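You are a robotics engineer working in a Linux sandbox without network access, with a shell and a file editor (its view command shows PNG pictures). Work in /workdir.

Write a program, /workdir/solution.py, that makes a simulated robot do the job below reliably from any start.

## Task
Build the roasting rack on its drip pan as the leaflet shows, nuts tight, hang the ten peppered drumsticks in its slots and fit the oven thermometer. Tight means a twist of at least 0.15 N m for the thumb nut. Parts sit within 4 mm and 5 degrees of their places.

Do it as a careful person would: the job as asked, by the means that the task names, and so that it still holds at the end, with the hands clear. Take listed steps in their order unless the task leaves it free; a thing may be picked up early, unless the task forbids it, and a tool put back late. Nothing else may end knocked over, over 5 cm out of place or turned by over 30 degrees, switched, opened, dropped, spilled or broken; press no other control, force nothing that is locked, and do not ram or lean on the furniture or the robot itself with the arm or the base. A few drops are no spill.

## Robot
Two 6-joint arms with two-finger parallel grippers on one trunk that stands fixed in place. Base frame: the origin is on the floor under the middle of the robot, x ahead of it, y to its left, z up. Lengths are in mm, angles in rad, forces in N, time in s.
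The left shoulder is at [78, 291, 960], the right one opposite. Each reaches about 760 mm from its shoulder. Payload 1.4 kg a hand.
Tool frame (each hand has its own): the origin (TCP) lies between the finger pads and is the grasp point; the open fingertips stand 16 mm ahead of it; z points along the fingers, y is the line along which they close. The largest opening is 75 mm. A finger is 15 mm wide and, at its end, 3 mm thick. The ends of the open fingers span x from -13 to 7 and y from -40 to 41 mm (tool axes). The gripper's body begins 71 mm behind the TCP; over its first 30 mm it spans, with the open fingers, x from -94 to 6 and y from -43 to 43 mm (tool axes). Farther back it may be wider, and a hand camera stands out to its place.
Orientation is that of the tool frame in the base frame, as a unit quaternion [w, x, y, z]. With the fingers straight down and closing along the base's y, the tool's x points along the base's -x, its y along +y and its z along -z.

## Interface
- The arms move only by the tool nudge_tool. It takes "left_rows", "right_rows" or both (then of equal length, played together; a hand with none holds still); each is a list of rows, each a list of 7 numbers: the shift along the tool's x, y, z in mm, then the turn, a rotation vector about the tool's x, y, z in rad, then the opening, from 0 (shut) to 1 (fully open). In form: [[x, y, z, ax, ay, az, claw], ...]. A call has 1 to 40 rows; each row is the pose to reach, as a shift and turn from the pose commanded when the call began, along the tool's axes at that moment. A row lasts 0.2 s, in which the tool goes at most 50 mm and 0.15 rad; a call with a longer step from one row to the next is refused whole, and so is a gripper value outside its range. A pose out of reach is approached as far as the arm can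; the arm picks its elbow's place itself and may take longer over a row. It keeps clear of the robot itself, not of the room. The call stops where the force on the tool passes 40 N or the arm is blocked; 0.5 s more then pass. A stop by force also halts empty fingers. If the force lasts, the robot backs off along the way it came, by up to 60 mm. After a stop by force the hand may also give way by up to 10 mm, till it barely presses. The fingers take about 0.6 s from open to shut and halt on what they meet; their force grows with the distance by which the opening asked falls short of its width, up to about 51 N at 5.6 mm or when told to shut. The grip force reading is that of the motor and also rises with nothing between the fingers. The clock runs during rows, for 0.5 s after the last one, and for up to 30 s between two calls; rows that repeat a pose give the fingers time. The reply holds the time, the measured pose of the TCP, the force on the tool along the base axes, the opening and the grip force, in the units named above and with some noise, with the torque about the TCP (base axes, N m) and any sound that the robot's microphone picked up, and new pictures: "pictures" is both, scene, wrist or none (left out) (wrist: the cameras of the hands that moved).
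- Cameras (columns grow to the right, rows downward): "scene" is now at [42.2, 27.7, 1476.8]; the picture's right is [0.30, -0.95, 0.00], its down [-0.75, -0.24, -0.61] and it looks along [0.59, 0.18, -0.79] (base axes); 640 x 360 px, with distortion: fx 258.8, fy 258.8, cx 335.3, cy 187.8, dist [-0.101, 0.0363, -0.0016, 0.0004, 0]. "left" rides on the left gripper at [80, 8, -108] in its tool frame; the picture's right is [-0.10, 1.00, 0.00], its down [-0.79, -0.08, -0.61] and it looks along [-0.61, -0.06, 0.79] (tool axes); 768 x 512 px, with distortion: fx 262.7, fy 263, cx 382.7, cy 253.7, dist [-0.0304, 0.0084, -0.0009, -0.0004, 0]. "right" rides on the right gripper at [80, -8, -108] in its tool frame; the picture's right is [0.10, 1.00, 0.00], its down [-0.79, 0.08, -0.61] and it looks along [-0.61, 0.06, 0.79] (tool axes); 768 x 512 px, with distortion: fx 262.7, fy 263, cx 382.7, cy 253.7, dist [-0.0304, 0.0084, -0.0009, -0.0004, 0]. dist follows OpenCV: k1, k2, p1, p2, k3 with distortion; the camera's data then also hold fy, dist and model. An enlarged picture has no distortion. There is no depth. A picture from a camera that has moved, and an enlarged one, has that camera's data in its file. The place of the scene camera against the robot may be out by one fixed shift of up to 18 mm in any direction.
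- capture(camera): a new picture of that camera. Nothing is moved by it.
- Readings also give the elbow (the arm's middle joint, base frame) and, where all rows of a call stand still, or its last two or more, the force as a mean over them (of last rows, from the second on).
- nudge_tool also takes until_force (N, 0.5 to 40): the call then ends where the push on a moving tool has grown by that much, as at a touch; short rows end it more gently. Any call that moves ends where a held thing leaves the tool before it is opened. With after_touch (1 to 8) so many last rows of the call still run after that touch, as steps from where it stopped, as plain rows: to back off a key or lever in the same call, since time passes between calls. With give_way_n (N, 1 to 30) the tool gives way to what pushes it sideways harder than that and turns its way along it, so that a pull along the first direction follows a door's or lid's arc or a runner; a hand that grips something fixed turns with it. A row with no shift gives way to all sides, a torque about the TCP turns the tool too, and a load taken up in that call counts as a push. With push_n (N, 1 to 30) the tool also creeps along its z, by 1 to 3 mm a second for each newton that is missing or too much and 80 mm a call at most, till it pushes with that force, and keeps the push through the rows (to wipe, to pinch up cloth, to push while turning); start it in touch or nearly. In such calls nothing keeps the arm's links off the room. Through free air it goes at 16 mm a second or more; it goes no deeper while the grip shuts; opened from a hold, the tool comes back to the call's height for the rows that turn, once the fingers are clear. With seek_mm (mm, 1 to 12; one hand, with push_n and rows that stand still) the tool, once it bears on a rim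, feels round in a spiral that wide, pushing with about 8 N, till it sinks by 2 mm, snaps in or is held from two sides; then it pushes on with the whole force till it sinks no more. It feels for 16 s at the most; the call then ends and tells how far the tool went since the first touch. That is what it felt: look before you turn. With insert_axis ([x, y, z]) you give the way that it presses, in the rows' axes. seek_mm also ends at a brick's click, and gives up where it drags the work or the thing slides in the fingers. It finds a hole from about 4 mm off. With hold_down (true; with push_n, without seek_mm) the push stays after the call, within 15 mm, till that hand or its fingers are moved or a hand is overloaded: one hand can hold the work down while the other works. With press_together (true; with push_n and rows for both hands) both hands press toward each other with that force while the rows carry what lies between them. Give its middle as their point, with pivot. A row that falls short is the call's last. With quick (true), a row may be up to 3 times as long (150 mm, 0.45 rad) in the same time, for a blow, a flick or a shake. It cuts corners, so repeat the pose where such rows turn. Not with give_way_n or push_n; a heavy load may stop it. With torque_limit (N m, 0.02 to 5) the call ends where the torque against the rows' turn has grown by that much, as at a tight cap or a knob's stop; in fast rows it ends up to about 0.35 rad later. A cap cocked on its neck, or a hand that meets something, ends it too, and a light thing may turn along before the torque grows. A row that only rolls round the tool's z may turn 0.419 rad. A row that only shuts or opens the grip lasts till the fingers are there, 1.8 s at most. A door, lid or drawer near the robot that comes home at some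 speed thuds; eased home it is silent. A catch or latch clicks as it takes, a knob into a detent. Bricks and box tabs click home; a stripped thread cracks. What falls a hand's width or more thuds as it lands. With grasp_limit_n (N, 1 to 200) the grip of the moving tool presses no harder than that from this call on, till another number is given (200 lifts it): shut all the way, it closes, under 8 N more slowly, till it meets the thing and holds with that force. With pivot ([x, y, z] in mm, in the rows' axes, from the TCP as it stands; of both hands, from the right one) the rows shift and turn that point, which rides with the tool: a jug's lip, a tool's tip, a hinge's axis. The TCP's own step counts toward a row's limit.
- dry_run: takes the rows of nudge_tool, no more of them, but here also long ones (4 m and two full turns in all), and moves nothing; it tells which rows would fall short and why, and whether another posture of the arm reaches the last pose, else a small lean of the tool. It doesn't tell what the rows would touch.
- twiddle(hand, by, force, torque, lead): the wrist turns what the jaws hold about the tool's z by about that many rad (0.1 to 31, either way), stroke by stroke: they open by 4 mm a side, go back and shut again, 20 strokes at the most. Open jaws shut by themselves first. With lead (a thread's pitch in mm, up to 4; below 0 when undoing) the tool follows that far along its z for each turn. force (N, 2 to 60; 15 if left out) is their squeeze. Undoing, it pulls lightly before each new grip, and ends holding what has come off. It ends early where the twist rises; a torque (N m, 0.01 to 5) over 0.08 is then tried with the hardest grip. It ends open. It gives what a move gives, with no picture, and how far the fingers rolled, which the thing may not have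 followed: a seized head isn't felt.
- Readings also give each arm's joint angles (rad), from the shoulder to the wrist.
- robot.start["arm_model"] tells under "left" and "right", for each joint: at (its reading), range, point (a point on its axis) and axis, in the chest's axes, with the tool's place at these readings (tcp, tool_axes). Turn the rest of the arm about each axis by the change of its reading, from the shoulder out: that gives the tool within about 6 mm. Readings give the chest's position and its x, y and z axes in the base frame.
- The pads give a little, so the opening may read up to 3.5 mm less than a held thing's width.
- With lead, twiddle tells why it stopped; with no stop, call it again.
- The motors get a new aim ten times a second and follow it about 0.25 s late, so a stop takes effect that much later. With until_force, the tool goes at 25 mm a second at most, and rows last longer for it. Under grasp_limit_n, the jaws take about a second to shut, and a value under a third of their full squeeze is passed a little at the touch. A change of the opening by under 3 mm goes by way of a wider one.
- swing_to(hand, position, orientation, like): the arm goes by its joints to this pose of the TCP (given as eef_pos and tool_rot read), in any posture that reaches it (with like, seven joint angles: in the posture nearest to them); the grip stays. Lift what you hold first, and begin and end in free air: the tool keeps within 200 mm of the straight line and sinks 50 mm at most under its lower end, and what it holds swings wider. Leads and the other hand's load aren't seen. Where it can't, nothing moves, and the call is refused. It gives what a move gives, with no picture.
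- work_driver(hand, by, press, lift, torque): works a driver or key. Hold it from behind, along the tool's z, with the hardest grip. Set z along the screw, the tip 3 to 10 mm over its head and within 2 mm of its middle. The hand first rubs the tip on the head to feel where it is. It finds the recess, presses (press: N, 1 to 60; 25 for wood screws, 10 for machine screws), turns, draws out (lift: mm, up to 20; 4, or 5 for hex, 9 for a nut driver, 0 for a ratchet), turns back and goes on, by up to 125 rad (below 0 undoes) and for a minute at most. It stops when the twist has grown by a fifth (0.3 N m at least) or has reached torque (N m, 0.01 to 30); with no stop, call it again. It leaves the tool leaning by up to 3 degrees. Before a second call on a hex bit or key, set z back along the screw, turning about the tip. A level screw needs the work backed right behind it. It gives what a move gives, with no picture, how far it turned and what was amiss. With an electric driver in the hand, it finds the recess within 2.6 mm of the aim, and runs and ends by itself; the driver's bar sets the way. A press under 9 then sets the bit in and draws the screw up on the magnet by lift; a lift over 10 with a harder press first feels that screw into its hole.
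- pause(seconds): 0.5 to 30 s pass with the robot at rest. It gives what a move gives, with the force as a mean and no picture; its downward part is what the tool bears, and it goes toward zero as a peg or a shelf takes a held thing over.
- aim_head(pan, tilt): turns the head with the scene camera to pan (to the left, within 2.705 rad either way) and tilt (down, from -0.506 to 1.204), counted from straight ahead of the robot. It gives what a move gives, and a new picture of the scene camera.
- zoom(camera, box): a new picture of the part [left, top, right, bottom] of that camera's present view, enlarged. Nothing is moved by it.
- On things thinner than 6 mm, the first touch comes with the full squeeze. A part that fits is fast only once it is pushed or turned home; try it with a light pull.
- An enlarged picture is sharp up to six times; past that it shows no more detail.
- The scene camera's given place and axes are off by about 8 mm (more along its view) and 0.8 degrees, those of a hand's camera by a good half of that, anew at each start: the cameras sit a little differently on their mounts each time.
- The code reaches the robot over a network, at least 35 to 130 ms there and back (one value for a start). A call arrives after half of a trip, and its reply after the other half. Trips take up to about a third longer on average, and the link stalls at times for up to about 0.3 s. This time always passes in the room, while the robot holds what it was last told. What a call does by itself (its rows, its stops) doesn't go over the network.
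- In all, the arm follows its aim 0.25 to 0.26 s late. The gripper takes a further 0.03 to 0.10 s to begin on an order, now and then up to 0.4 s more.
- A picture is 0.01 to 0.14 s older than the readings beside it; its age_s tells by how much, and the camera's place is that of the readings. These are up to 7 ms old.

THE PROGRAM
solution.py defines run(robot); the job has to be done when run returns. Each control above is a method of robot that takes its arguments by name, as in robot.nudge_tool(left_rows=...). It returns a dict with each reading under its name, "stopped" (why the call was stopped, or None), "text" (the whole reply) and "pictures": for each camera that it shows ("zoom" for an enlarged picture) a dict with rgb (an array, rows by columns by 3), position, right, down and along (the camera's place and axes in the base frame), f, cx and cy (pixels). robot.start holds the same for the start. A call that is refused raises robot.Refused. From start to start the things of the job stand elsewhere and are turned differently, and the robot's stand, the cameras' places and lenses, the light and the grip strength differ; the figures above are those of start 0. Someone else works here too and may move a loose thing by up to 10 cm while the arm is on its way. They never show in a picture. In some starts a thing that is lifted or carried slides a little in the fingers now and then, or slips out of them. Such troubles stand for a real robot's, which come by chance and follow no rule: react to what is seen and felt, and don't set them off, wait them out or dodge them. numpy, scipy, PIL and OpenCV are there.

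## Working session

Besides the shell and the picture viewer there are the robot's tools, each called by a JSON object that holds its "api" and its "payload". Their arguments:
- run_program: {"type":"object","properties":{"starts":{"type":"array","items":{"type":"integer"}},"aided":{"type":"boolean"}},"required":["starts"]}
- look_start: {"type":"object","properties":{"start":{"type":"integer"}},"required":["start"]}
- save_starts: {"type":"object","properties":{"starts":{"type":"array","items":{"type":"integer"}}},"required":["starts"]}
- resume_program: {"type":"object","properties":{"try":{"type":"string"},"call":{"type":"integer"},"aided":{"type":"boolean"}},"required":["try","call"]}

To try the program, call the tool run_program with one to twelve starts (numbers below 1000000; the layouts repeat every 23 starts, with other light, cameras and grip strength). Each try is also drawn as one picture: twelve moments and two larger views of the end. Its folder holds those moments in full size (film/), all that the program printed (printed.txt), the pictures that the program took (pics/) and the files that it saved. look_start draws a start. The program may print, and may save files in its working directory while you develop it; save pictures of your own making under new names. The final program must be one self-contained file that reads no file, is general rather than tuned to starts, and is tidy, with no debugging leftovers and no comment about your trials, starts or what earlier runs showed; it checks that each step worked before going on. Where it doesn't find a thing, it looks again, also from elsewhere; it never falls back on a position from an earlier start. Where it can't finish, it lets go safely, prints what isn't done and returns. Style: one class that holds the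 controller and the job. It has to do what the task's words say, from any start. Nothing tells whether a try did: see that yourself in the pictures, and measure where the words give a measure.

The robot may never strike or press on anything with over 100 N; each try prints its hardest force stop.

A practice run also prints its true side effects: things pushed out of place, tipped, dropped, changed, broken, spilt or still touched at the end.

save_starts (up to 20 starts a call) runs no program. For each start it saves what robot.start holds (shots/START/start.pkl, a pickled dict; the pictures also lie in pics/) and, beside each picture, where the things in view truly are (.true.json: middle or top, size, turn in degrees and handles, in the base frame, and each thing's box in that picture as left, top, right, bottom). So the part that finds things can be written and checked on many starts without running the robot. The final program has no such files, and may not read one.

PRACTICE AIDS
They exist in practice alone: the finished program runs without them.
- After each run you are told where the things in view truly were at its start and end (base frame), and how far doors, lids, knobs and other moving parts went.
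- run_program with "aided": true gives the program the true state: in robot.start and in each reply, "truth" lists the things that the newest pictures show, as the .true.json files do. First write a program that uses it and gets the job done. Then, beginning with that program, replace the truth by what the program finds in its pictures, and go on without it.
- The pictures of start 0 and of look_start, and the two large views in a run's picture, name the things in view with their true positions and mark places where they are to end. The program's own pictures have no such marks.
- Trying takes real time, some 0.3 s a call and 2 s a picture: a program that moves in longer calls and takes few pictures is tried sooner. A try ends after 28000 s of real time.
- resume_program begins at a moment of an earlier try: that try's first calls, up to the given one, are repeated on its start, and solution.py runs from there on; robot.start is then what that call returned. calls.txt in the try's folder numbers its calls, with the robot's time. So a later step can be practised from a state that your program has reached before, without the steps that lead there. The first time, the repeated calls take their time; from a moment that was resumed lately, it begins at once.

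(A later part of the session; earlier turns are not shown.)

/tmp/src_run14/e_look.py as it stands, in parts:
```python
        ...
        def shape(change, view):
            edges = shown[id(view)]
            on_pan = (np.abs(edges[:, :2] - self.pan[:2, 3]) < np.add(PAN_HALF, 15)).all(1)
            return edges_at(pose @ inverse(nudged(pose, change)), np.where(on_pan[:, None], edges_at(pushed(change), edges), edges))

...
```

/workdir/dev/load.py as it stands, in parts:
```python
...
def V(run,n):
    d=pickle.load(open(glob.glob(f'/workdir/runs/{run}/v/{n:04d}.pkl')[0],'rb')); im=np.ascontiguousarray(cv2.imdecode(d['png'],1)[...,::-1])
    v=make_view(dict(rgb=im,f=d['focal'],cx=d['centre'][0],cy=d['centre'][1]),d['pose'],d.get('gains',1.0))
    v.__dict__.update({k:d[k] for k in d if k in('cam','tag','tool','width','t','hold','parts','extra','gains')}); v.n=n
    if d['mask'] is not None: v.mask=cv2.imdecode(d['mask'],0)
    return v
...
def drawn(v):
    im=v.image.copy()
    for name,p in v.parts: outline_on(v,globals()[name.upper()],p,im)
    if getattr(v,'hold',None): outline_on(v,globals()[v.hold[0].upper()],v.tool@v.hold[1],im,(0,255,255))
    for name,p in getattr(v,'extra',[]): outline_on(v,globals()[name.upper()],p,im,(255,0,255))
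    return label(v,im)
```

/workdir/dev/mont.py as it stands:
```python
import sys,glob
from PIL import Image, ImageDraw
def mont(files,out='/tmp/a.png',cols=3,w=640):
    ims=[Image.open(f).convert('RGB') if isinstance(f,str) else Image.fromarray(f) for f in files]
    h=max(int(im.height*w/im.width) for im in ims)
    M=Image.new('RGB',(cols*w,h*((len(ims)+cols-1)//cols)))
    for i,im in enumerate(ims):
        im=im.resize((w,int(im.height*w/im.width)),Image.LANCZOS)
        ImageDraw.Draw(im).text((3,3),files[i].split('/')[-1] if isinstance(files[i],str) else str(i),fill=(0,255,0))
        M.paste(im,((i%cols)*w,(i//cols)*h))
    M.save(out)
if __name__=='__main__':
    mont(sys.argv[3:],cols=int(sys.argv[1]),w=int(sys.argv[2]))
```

```bash
cd /workdir/dev; ls ../runs/014_start41/v | tr '\n' ' ' | cut -c1-400; echo; cat > t31.py <<'E'
from load import *
run=sys.argv[1]; ims=[]
for a in sys.argv[3:]:
    if ':' in a: run,a=a.split(':')
    im=drawn(V(run,int(a))); k=min(640/im.shape[1],427/im.shape[0]); im=cv2.resize(im,None,fx=k,fy=k,interpolation=cv2.INTER_AREA)
    ims.append(cv2.copyMakeBorder(im,0,427,0,640,0)[:427,:640])
c=int(sys.argv[2])
while len(ims)%c: ims.append(ims[0]*0)
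cv2.imwrite('/tmp/a.png',np.vstack([np.hstack(ims[i:i+c]) for i in range(0,len(ims),c)])[...,::-1])
E
python t31.py 014_start41 2 39 42 99 112; grep -v "look\|aim_hand" ../runs/014_start34/log.txt | cut -c1-210 | sed -n '8,200p' | grep -v "^  " | head -120
```

```text
0007.pkl 0016.pkl 0019.pkl 0021.pkl 0023.pkl 0025.pkl 0027.pkl 0031.pkl 0033.pkl 0035.pkl 0037.pkl 0039.pkl 0042.pkl 0043.pkl 0046.pkl 0055.pkl 0057.pkl 0059.pkl 0061.pkl 0063.pkl 0065.pkl 0067.pkl 0069.pkl 0071.pkl 0074.pkl 0076.pkl 0078.pkl 0080.pkl 0082.pkl 0084.pkl 0086.pkl 0088.pkl 0090.pkl 0092.pkl 0094.pkl 0096.pkl 0099.pkl 0100.pkl 0103.pkl 0112.pkl 0114.pkl 0116.pkl 0118.pkl 0120.pkl 0122

[13 13s] stock thermometer [-195.3 -416.7  762. ] t93 y-156
[24 56s] gains left [ 96. 100. 111.]
[38 84s] gains right [110. 100. 109.]
[39 89s] STEP leg (np.float64(143.0), np.float64(45.0), 754.0)
[39 89s] PICK right leg [  29.8 -335.4  897.8] t0 y70 at 115.0 d6 h1 l19 r0 -> [-143.  -45.  754.] t0 h0 l20 r0
[42 94s]   close True [  28.9 -335.4  898.6] t0 y73
[46 100s]   picked True right [  28.1 -335.3  925.3] F [-2.8  0.  -5.9] w 11.2
[49 104s]   hold 75 0.83 [-0.9 -0.1  1.7] [ 0.2 -1.2  0.2] w 11.1 tilt 1.2
[54 110s]   settle right 4 0.82
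[55 112s]   lower -5.1 [-142.9  -45.3  774. ] F [-1.4 -1.7  0.9]
[56 114s]   lower 0.7 [-143.4  -44.9  754.7] F [2.3 1.8 7.8]
[59 118s] PICK left leg [-143.  -45.  902.] t0 y0 at 115.0 d6 h-90 l50 r0 -> [143.  45. 754.] t0 h0 l50 r0
[63 130s]   close True [-143.3  -45.2  900.1] t0 y180
[68 138s]   picked True left [-143.8  -39.8  926.7] F [ 1.  -0.8 -3.9] w 11.2
[71 141s]   hold 58 0.72 [-0.8  0.5  2.2] [ 0.1 -0.2  0.5] w 11.2 tilt 0.1
[76 148s]   settle left 4 1.69
[77 149s]   lower -3.6 [143.1  41.9 775.5] F [ 9.7 -5.6  1.6]
[78 151s]   lower -0.6 [143.5  41.9 753.4] F [ 3.1 -1.7  4.4]
[83 155s]   fitted leg left 48 0.73 [142.6  45.1 754. ] off [-0.4  0.1  0. ] [0.  0.1 0.1] TRUE [([143.0, 45.0, 837.0], 0.0, 0)]
[83 155s] STEP leg (np.float64(143.0), np.float64(-45.0), 754.0)
[83 155s] PICK right leg [ -35.  -335.4  897.8] t0 y84 at 100.0 d11 h1 l39 r0 -> [143. -45. 754.] t0 h0 l40 r0
[87 167s]   close True [ -37.3 -335.2  898.3] t0 y71
[91 174s]   picked True right [ -46.  -333.7  914.4] F [-0.7 -0.4 -5.2] w 11.3
[94 176s]   hold 54 0.69 [ 0.8 -0.4  3.8] [-0.  -1.  -0.5] w 11.2 tilt 1.2
[97 181s]   lower -9.3 [144.1 -45.  769.8] F [12.9  7.3  1. ]
[98 183s]   lower -0.4 [144.4 -44.9 753.6] F [-6.7 -2.2  2.4]
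[103 187s]   fitted leg right 57 0.73 [142.3 -45.1 753.9] off [-0.7 -0.1 -0.1] [-0.1  0.1  0. ] TRUE [([143.0, -45.0, 837.0], -90.0, 0)]
[103 187s] STEP leg (np.float64(-143.0), np.float64(45.0), 754.0)
[103 187s] PICK right leg [  29.5 -400.4  897.9] t0 y-26 at 115.0 d6 h0 l19 r0 -> [-143.   45.  754.] t0 h90 l20 r0
[106 193s]   close True [  29.2 -400.   898.5] t0 y93
[110 199s]   settle right 2 1.16
[112 202s]   picked True right [  26.3 -400.7  923.8] F [ 0.   0.6 -3.4] w 11.2
[115 206s]   hold 73 0.78 [-1.2 -0.3  1.2] [ 0.1 -0.9 -0.6] w 11.2 tilt 0.5
[119 211s]   settle right 3 0.87
[120 212s]   lower 1.6 [-141.2   45.   780.7] F [1.3 1.7 7.4]
[121 219s]   stir [-141.1   46.1  780.8] F [-5.2 -6.   1. ]
[124 220s]   hold 75 0.80 [-0.   0.2 -0.1] [-0.1 -0.   0. ] w 11.1 tilt 0.3
[127 225s]   settle right 2 0.25
[128 226s]   lower -0.4 [-144.    47.   778.7] F [0.3 0.6 4.2]
[129 233s]   stir [-145.1   47.1  772.1] F [-1.4  0.7 -1.9]
[130 235s]   lower 1.1 [-145.5   48.2  755.1] F [2.2 1.8 5.6]
[135 239s]   fitted leg right 61 0.78 [-143.6   44.   753.7] off [-0.6 -1.  -0.3] [ 0.   0.1 -0.1] TRUE [([-143.0, 45.0, 837.0], -1.0, 0)]
[135 239s] STEP leg (np.float64(-143.0), np.float64(-45.0), 754.0)
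[135 239s] PICK right leg [ -35.3 -400.2  897.8] t0 y108 at 115.0 d6 h0 l20 r0 -> [-143.  -45.  754.] t0 h0 l20 r0
[138 245s]   close True [ -36.3 -400.   898.9] t0 y55
[142 250s]   settle right 2 0.39
[144 254s]   picked True right [ -39.5 -400.9  929.3] F [-5.   3.2 -4.8] w 11.1
[147 257s]   hold 80 0.87 [-0.3  0.1  1.5] [-0.1 -0.8 -0. ] w 11.1 tilt 0.5
[152 263s]   settle right 4 1.47
[153 264s]   lower -5.0 [-143.1  -45.1  774.1] F [ 0.  -1.1  1.7]
[154 266s]   lower 1.0 [-142.9  -44.3  755. ] F [ 2.  -0.7  8. ]
[159 270s]   fitted leg right 63 0.81 [-143.9  -45.   754. ] off [-0.9  0.  -0. ] [-0.2  0.   0.3] TRUE [([-143.0, -45.0, 837.0], -90.0, 0)]
[159 270s] STEP plate (0, 0, 907.0)
[162 278s] PICK left plate [ -0.9 362.2 763.6] t0 y96 at 16.0 d6 h-44 l30 r0 -> [  0.   0. 907.] t0 h-45 l29 r0
[165 282s]   close True [ -0.9 362.3 763.7] t0 y-104
[169 288s]   picked True left [ -2.4 363.6 825.4] F [-0.8  0.1 -7.3] w 22.0
[171 292s]   plate 102 0.99 [ -2.4  -2.9 938.3] [ 0.5 -0.2 -0.1] moved [ 2.2 -0.6 -1.6] [ 0.2 -0.7  0. ]
[176 297s]   settle left 4 3.37
[177 299s]   lower -0.6 [ -1.3  -0.9 922.4] F [14.3 -9.4  0.1]
[178 299s]   plate 92 0.85 [ -3.6  -2.1 922.8] [-0.3  0.  -0.2] moved [-2.3 -1.2 -0.2] [ 0.   0.  -0.2]
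[183 304s]   settle left 4 1.04
[184 305s]   lower -2.0 [ -0.7  -0.9 921. ] F [-2.9  2.9 -5.4]
[185 312s]   stir [ -1.5   0.3 921.6] F [-10.2   7.8  -6.5]
[186 314s]   lower -3.4 [  2.    0.4 919.6] F [ 4.3 -2.3  0.7]
[187 314s]   plate 94 0.92 [  1.2   0.5 922.8] [ 0.2 -0.7 -0. ] moved [-0.8  0.2 -0.2] [0.  0.  0.1]
[192 319s]   settle left 4 0.95
[193 320s]   lower 2.6 [ -0.7   0.1 925.6] F [ 7.1 -5.4  1.1]
[194 327s]   stir [ -2.8  -4.6 922.6] F [ 3.4 -2.5  0.2]
[195 328s]   lower -4.1 [ -2.4  -3.8 918.9] F [ 6.  -4.6  3.8]
[196 330s]   lower 10.9 [  0.7  -5.6 917.9] F [ 7.9 -4.5  3.7]
[197 330s]   plate 64 0.61 [  0.7  -4.7 922.9] [-2.6 -0.9  0.2] moved [ 0.   0.8 -0.1] [ 0.  -0.  -0.2]
[201 335s]   settle left 3 0.32
[202 336s]   lower 2.4 [  2.6  -2.3 925.4] F [ 9.6 -6.4  0.6]
[203 343s]   stir [  1.3  -1.8 924.8] F [-4.1  2.6 -2.7]
[204 344s]   lower 1.3 [  2.2  -2.2 924.3] F [ 2.1 -2.4  2.7]
[205 344s]   plate 68 0.68 [  3.3  -2.3 923. ] [-1.  -0.7  0.2] moved [ 1.1 -0.1 -0. ] [ 0.   0.  -0.1]
[210 350s]   settle left 4 2.07
[211 351s]   lower 1.6 [  2.1  -0.6 924.6] F [ 7.7 -6.1 -0.1]
[212 358s]   stir [  4.9   1.1 923.7] F [-9.6  5.1 -7.7]
[213 360s]   lower -2.8 [  3.9  -4.2 920.2] F [-7.1  5.8 -3.1]
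[214 360s]   plate 63 0.64 [  2.9  -3.4 922.9] [-0.9 -1.   0.4] moved [-1.1  0.8 -0.1] [0.  0.  0.7]
[217 364s]   lower 4.3 [  1.8  -0.4 927.3] F [10.3 -7.7  1.5]
[218 371s]   stir [  2.2  -1.2 927.6] F [-0.8 -0.8 -3.6]
[219 372s]   lower 2.3 [  1.2  -4.2 925.3] F [-7.5  4.7 -2.5]
[220 372s]   plate 61 0.60 [  1.7  -4.2 922.9] [-1.5 -0.4 -0.7] moved [ 0.5  0.  -0.1] [ 0.   0.  -0.6]
[225 378s]   settle left 4 1.66
[226 379s]   lower 1.5 [  2.1   0.8 924.5] F [ 6.7 -5.6  1.6]
[227 386s]   stir [ -0.2  -3.7 923.2] F [ 1.6 -0.4  1.4]
[228 387s]   lower -0.4 [  2.5  -3.9 922.6] F [ 4.4 -3.7  2.5]
[229 387s]   plate 60 0.60 [  2.   -4.6 922.9] [-1.4 -0.3  0.4] moved [-0.5 -0.7 -0.1] [ 0. -0.  0.]
[234 393s]   settle left 4 0.95
[235 394s]   lower 1.7 [  0.6  -2.2 924.7] F [ 2.3 -0.4 -1.3]
[236 401s]   stir [  2.1  -3.2 922.7] F [-10.    7.   -5.8]
[237 402s]   lower 1.5 [  1.9  -3.1 924.5] F [ 9.5 -6.9  0.1]
[238 402s]   plate 62 0.61 [  2.2  -3.1 922.9] [-1.  -0.4  0.1] moved [ 0.3  0.  -0.1] [ 0.   0.  -0.1]
[241 406s]   settle left 2 0.35
[242 407s]   lower 0.1 [  0.7  -1.  923.1] F [ 8.7 -6.6  0.1]
[243 414s]   stir [  1.1  -1.  922.5] F [ 0.2 -0.1 -3.5]
[244 415s]   lower -0.8 [  0.8  -2.5 922.2] F [ 4.7 -2.5  3.3]
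[245 415s]   plate 60 0.60 [  1.   -2.5 923. ] [-1.  -0.4  0.6] moved [ 0.2 -0.  -0. ] [0.  0.  0.2]
[248 419s]   lower 1.3 [  1.    0.7 924.3] F [ 7.8 -6.9  0.6]
[249 426s]   stir [  5.1  -0.9 920.8] F [ 0.5  0.6 -2.2]
[250 427s]   lower -0.9 [  1.9  -1.1 922.1] F [10.  -5.2  0.3]
[251 427s]   plate 51 0.52 [  1.3  -1.1 922.9] [-0.4 -0.8 -0.1] moved [-0.6  0.  -0.1] [ 0.  -0.  -0.1]
[251 427s] RECOVER <run_path>.Trouble: the plate does not go over the studs ['insist', 'fit', 'fit', 'fit_plate']
[257 443s] STEP plate (0, 0, 907.0)
[259 444s] PICK left plate [ -0.9 362.3 763.7] t0 y-104 at 16.0 d6 h-44 l29 r0 -> [  0.   0. 907.] t0 h-45 l29 r0
[263 453s] STEP plate (0, 0, 907.0)
[271 454s] stock plate 
[315 557s] RECOVER <run_path>.Trouble: no plate is in sight ['insist', 'fit', 'fit', 'fit_plate', 'bring', 'next_move']
[315 557s] STEP plate (0, 0, 907.0)
[323 558s] stock plate 
[367 661s] RECOVER <run_path>.Trouble: no plate is in sight ['insist', 'fit', 'fit', 'fit_plate', 'bring', 'next_move']
[367 661s] STEP plate (0, 0, 907.0)
[375 662s] stock plate 
[419 767s] RECOVER <run_path>.Trouble: no plate is in sight ['insist', 'fit', 'fit', 'fit_plate', 'bring', 'next_move']
[419 767s] Traceback (most recent call last):
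<run_path>.Trouble: no plate is in sight

[419 767s] END real 1596 cpu 91
```

View /tmp/a.png

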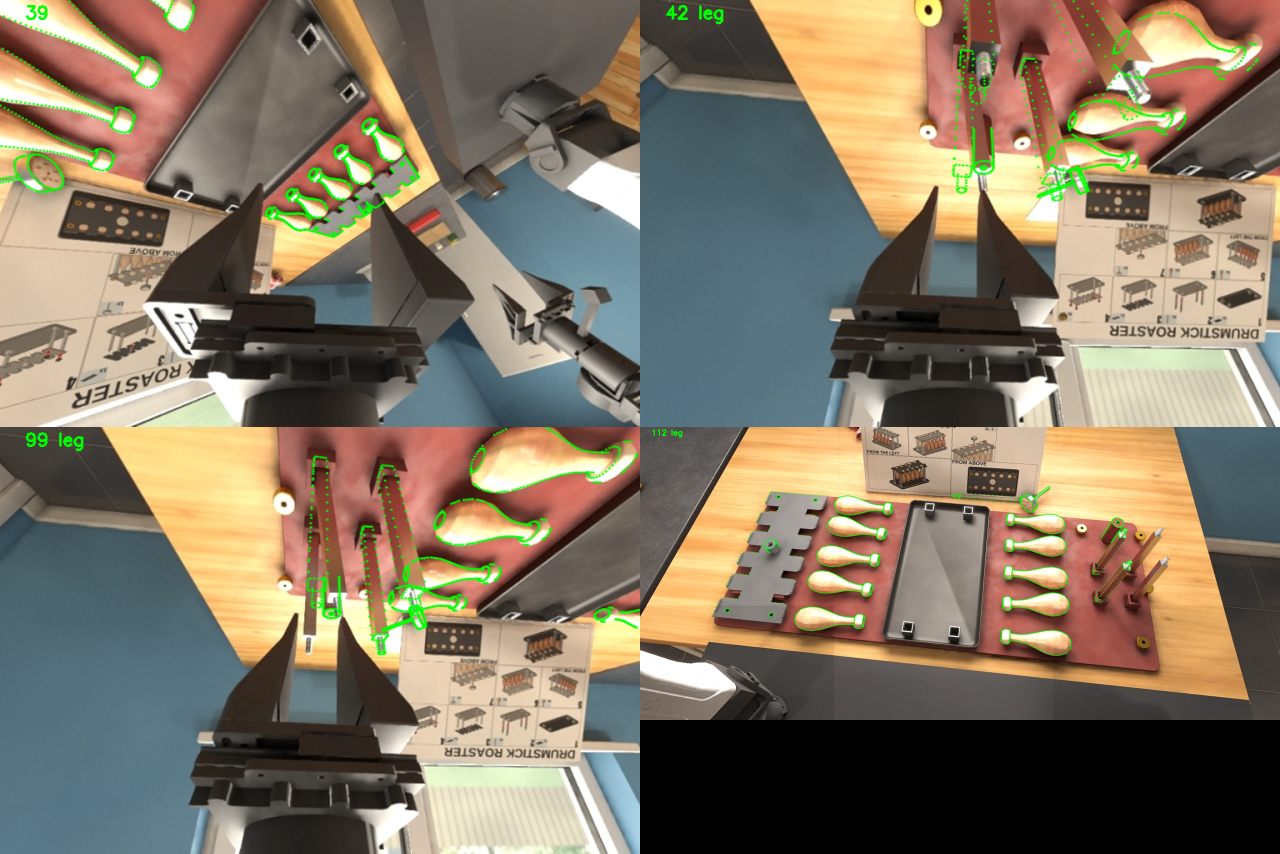

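```bash
cd /workdir; wc -l src/*; cat src/a_geo.py
```

```text
   258 src/a_geo.py
   184 src/b_vis.py
   284 src/c_parts.py
   278 src/d_arm.py
   221 src/e_look.py
   177 src/f_find.py
   368 src/g_handle.py
   138 src/h_job.py
     4 src/z_run.py
  1912 total
"""Builds the drumstick roaster: legs, plate, thumb nuts, drumsticks and thermometer.

All places are kept in the site frame: its origin lies on the floor under the middle of the drip
pan, x runs along the pan away from the robot and z points up. Lengths are in mm, angles in rad.
Every hand picture is matched to the edges of the kit, which keeps a model of each arm's errors
up to date; moves are planned through that model against boxes that stand for the things around.
"""
from contextlib import suppress
from types import SimpleNamespace as Record

import cv2
import numpy as np
from scipy.sparse.csgraph import dijkstra
from scipy.spatial.transform import Rotation

DEG = np.pi / 180
UP = np.array([0., 0., 1.])
HANDS = ("left", "right")

# The arm: six joints, mirrored so that both arms share one set of equations.
MIRROR = {"left": -1, "right": 1}
SHOULDER = {"left": np.array([60., 300., 960.]), "right": np.array([60., -300., 960.])}
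JOINT_AXES = (2, 1, 1, 1, 0, 2)
JOINT_OFFSETS = np.array([[0, 0, 0], [20, 0, 0], [0, 0, 264], [-60, 0, 245], [0, 0, 74], [0, 0, 0.]])
TOOL_OFFSET = np.array([44, 0, 166.3])
FOREARM, FOREARM_BEND = np.hypot(60, 245), np.arctan2(60, 245)
JOINT_LOW = np.array([-2.583, -1.535, FOREARM_BEND + 0.2, -1.535, -1.535, -2.059])
JOINT_HIGH = np.array([2.583, 2.059, 3.054, 1.535, 1.535, 2.059])
LINK_MASSES = ((1, 1.47, (0, 0, 132)), (2, 0.98, (-30, 0, 122)), (3, 0.47, (0, 0, 37)),
               (4, 0.4, (0, 0, 20)), (5, 0.5, (5, 0, 85)))
FULL_OPENING, JAW_ROOM, REGRASP_COST = 75.0, 16.0, 1.5
CAMERA_AXIS = np.array([-0.61, 0, 0.79])

# The arm's errors, as (usual value, spread). Per joint, in degrees: offset, sag per N m, slack
# that gravity takes up, slack behind the motor, and a part that changes from pose to pose.
# Then the shift of the shoulder, and the shift and turn of the camera on its mount.
ERROR_PRIOR = np.hstack([
    np.array([[0, -0.7, 0.7, 0.7, 0, 0], [1.0, 0.8, 0.8, 2.5, 1.5, 2.5]]) * DEG,
    np.array([[0, 0.07, -0.05, 0.5, 1, 0], [0, 0.02, 0.15, 0.3, 1.5, 0]]) * DEG,
    np.array([[0, 0, 0, 0.12, 0.15, 0.6], [0, 0, 0, 0.1, 0.25, 0.5]]) * DEG,
    np.array([[-0.14, -0.07, -0.03, -0.03, -0.1, -0.07], [0.04, 0.04, 0.03, 0.03, 0.04, 0.04]]) * DEG,
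    np.array([[0, 0, 0, 0, 0, 0], [0.07, 0.06, 0.08, 0.12, 0.15, 0.2]]) * DEG,
    [[0, 0, 0], [14, 12, 7]],
    [[0, 0, 0], [4, 4, 4]],
    np.array([[0, 0, 0], [0.5, 0.5, 0.5]]) * DEG])
PASSING, SHOULDER_SHIFT, MOUNT = slice(24, 30), slice(30, 33), slice(33, 39)

# Postures for measuring them: degrees aside from the pan, reach, height, and the lean, roll and tilt of the hand.
VIEWPOINTS = np.array([[0, 330, 1010, 5, 0, 0], [25, 380, 990, 12, 55, 0], [-5, 330, 990, 5, -50, 0],
                       [15, 470, 985, 40, 10, 0], [30, 330, 980, 0, 20, 25], [0, 400, 985, 20, -10, -20]])
HEAD = np.array([20., 0, 1480])

# The kit.
TABLE_TOP, MAT_TOP, PAN_FLOOR, PAN_RIM, SOCKET_TOP = 740.0, 749.8, 754.0, 768.8, 779.1
MAT_HALF, PAN_HALF, PLATE_HALF = (170, 440), (166.5, 92.5), (158, 70)
CORNERS = np.array([[143., 45], [143, -45], [-143, 45], [-143, -45]])
LEG_HALF, LEG_LENGTH, STUD_LENGTH = 6.0, 150.0, 16.0
PLATE_THICKNESS, BOSS_RADIUS, BOSS_HEIGHT = 3.0, 12.0, 27.0
PLATE_TOP = PAN_FLOOR + LEG_LENGTH + PLATE_THICKNESS
SLOTS, SLOT_SEAT = np.array([108., 54, 0, -54, -108]), 44.5
KNUCKLE, STEM_LENGTH = 8.0, 68.0
THREAD_LENGTH, NUT_OPENING = 6.3, 39.0
TABLE = (-210, -590), (350, 520)
MAT_COLOUR = np.array([1.61, 1, 0.96])

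# Turning a nut: the squeeze in N, the twist in N m at which to stop, and the angle of a step.
RUNNING_TURN, SEATING_TURN, FINAL_TURN = (10, 0.25, 0.2), (14, 0.2, 0.07), (25, 0.3, 0.035)
# The ground is taken to lie a little lower than it does, so that fingertips may brush it.
BRUSH, PLACE_TOLERANCE, ATTEMPTS = 3.5, 2.8, 5


def frame(origin=(0, 0, 0), axes=np.eye(3)):
    """Pose matrices from origins and axes, of which either may be a stack."""
    origin, axes = np.asarray(origin, float), np.asarray(axes, float)
    pose = np.zeros(np.broadcast_shapes(origin.shape[:-1], axes.shape[:-2]) + (4, 4))
    pose[..., :3, :3], pose[..., :3, 3], pose[..., 3, 3] = axes, origin, 1
    return pose


def inverse(pose):
    return np.linalg.inv(pose)


def placed(pose, points):
    return np.asarray(points, float) @ np.swapaxes(pose[..., :3, :3], -1, -2) + pose[..., None, :3, 3]


def turn(vector):
    vector = np.array(vector, float)
    return Rotation.from_rotvec(vector.reshape(-1, 3)).as_matrix().reshape(vector.shape + (3,))


def turn_of(axes):
    return Rotation.from_matrix(axes).as_rotvec()


def spin(axis, angle):
    """Turns about the x, y or z axis."""
    i, j = (axis + 1) % 3, (axis + 2) % 3
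    axes = np.zeros(np.shape(angle) + (3, 3))
    axes[..., axis, axis] = 1
    axes[..., i, i] = axes[..., j, j] = np.cos(angle)
    axes[..., j, i], axes[..., i, j] = np.sin(angle), -np.sin(angle)
    return axes


def shifted(pose, shift):
    return frame(pose[..., :3, 3] + shift, pose[..., :3, :3])


def nudged(pose, change):
    """The pose shifted, and turned about its own origin, along the outer axes."""
    return frame(pose[:3, 3] + change[:3], turn(change[3:6]) @ pose[:3, :3])


def difference(goal, pose):
    return np.r_[goal[:3, 3] - pose[:3, 3], turn_of(goal[:3, :3] @ pose[:3, :3].T)]


def between(start, goal, count):
    change = difference(goal, start)
    return np.array([nudged(start, change * k / count) for k in range(1, count + 1)])


def pointing(heading, lean):
    """Tool axes with level jaws: the fingers point down, leant forward along the heading."""
    return spin(2, heading) @ spin(1, np.pi - np.asarray(lean))


def heading_of(tool):
    return np.arctan2(-tool[0, 1], tool[1, 1])


def unit(vectors):
    return vectors / np.maximum(np.linalg.norm(vectors, axis=-1, keepdims=True), 1e-9)


def grid(*values):
    return [column.ravel() for column in np.meshgrid(*values, indexing="ij")]


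def link_frames(joints):
    """The frames of the six links and the tool, from the shoulder."""
    frames, pose = [], np.eye(4)
    for k in range(6):
        pose = pose @ frame(JOINT_OFFSETS[k], spin(JOINT_AXES[k], joints[..., k]))
        frames.append(pose)
    return frames + [pose @ frame(TOOL_OFFSET)]


def joints_for(tool):
    """The joint angles for tool poses given from the shoulder; NaN where out of reach."""
    wrist = tool[..., :3, 3] - tool[..., :3, :3] @ TOOL_OFFSET
    swing = np.arctan2(wrist[..., 1], wrist[..., 0])
    axes = spin(2, -swing) @ tool[..., :3, :3]
    pitch = (np.arctan2(axes[..., 0, 2], axes[..., 2, 2]) + np.pi / 4) % (2 * np.pi) - np.pi / 4
    out = np.hypot(wrist[..., 0], wrist[..., 1]) - 20 - 74 * np.sin(pitch)
    height = wrist[..., 2] - 74 * np.cos(pitch)
    cosine = (out ** 2 + height ** 2 - 264 ** 2 - FOREARM ** 2) / (2 * 264 * FOREARM)
    bend = np.arccos(np.where(np.abs(cosine) <= 1, cosine, np.nan))
    upper = np.arctan2(out, height) - np.arctan2(FOREARM * np.sin(bend), 264 + FOREARM * cosine)
    elbow = bend + FOREARM_BEND
    return np.stack([swing, upper, elbow, pitch - upper - elbow, -np.arcsin(np.clip(axes[..., 1, 2], -1, 1)),
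                     np.arctan2(axes[..., 1, 0], axes[..., 1, 1])], -1)


def joint_margin(joints):
    return np.nan_to_num(np.minimum(joints - JOINT_LOW, JOINT_HIGH - joints).min(-1), nan=-1)


def gravity_torques(joints, load):
    frames = link_frames(joints)
    torques = np.zeros(joints.shape)
    for link, mass, centre in LINK_MASSES + ((6, load, (0, 0, 0)),):
        centre = placed(frames[link], [centre])[..., 0, :]
        for k in range(min(link, 5) + 1):
            moment = np.cross(centre - frames[k][..., :3, 3], -9.81e-3 * mass * UP)
            torques[..., k] += (moment * frames[k][..., :3, JOINT_AXES[k]]).sum(-1)
    return torques


def friction_play(torques):
    """How far each joint trails its command while it moves."""
    return np.array([3, 4.5, 6, 8, 8, 7]) * 1e-3 + np.abs(torques) * np.array([0, 0.9, 0.9, 1.5, 0, 0]) * 1e-3


def load_lead(joints, load):
    """How far a load pulls each joint from its command."""
    return (gravity_torques(joints, 0) - gravity_torques(joints, load)) / np.array([150, 150, 130, 80, 40, 40])


def balls_along(start, end, radius, count):
    return np.c_[np.linspace(start, end, count), np.full(count, radius)]


def gripper_balls(hand, opening):
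    """Balls (x, y, z, radius) that fill the hand, in the tool frame."""
    balls = []
    for z, thickness, back, count in ((14, 3.4, -5, 3), (8, 4, -10, 3), (2, 5, -16, 4), (-5, 7, -22, 4),
                                      (-13, 9, -29, 4), (-22, 13, -37, 4), (-33, 18, -50, 4), (-52, 32, -92, 4)):
        radius = thickness / 2
        for y in (-opening / 2 - radius, opening / 2 + radius):
            balls.append(balls_along((6 - radius, y, z), (back + radius, y, z), radius, count))
    balls += [balls_along((-80, y, -84), (-8, y, -84), 17, 4) for y in (-30, 0, 30)]
    balls += [balls_along((-44, 0, -112), (-44, 0, -166), 32, 3), balls_along((-4, 0, -120), (64, 0, -120), 9, 6),
              [[85, -8 * MIRROR[hand], -116, 17]]]
    return np.vstack(balls)


ARM_BALLS = ((2, balls_along((-55, 0, 30), (-60, 0, 245), 42, 5)),
             (3, np.array([[0, 0, 37, 38], [-58, 0, 74, 40], [-20, 0, 74, 36]])))


def box(pose, half, radius=0.0):
    """An obstacle: a box of these half sizes, swollen by a radius."""
    extent = np.abs(pose[:3, :3]) @ half + radius
    return Record(into=inverse(pose), half=np.array(half, float), radius=radius, low=pose[:3, 3] - extent, high=pose[:3, 3] + extent)


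def corners_of(low, high):
    return np.array(grid(*zip(low, high)), float).T


def block(low, high, pose=np.eye(4)):
    low, high = np.array(low, float), np.array(high, float)
    return box(pose @ frame((low + high) / 2), (high - low) / 2)


def robot_boxes(chest):
    """The trunk and the neck, from a pose midway between the shoulders."""
    return [box(chest @ frame((-60, 0, -260)), (150, 380, 270)), box(chest @ frame((-60, 0, 240)), (90, 60, 400))]


def distances(points, boxes, most=75.0):
    """From each point, of a list or a stack of lists, to the nearest box."""
    nearest = np.full(points.shape[:-1], most)
    lists = points.reshape(-1, *points.shape[-2:])
    low, high = lists.min(0, initial=1e4) - most, lists.max(0, initial=-1e4) + most
    for each in boxes:
        near = ((high > each.low) & (low < each.high)).all(1)
        if near.any():
            excess = np.abs(points[..., near, :] @ each.into[:3, :3].T + each.into[:3, 3]) - each.half
            outside, deepest = np.maximum(excess, 0), np.maximum(np.maximum(excess[..., 0], excess[..., 1]), excess[..., 2])
            gap = np.sqrt(np.einsum("...i,...i", outside, outside)) + np.minimum(deepest, 0) - each.radius
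            nearest[..., near] = np.minimum(nearest[..., near], gap)
    return nearest


def in_sight(eye, points, boxes):
    """Which points no box hides from the eye."""
    if not len(boxes):
        return np.ones(len(points), bool)
    into, reach = np.array([each.into for each in boxes]), np.array([[each.half + each.radius] for each in boxes])
    start = placed(into, [eye])
    span = placed(into, points) - start + 1e-9
    first, second = (-reach - start) / span, (reach - start) / span
    enter, leave = np.minimum(first, second).max(2), np.maximum(first, second).min(2)
    return ~((enter < leave) & (leave > 0) & (enter < 1 - 4 / np.linalg.norm(span, axis=2))).any(0)
```

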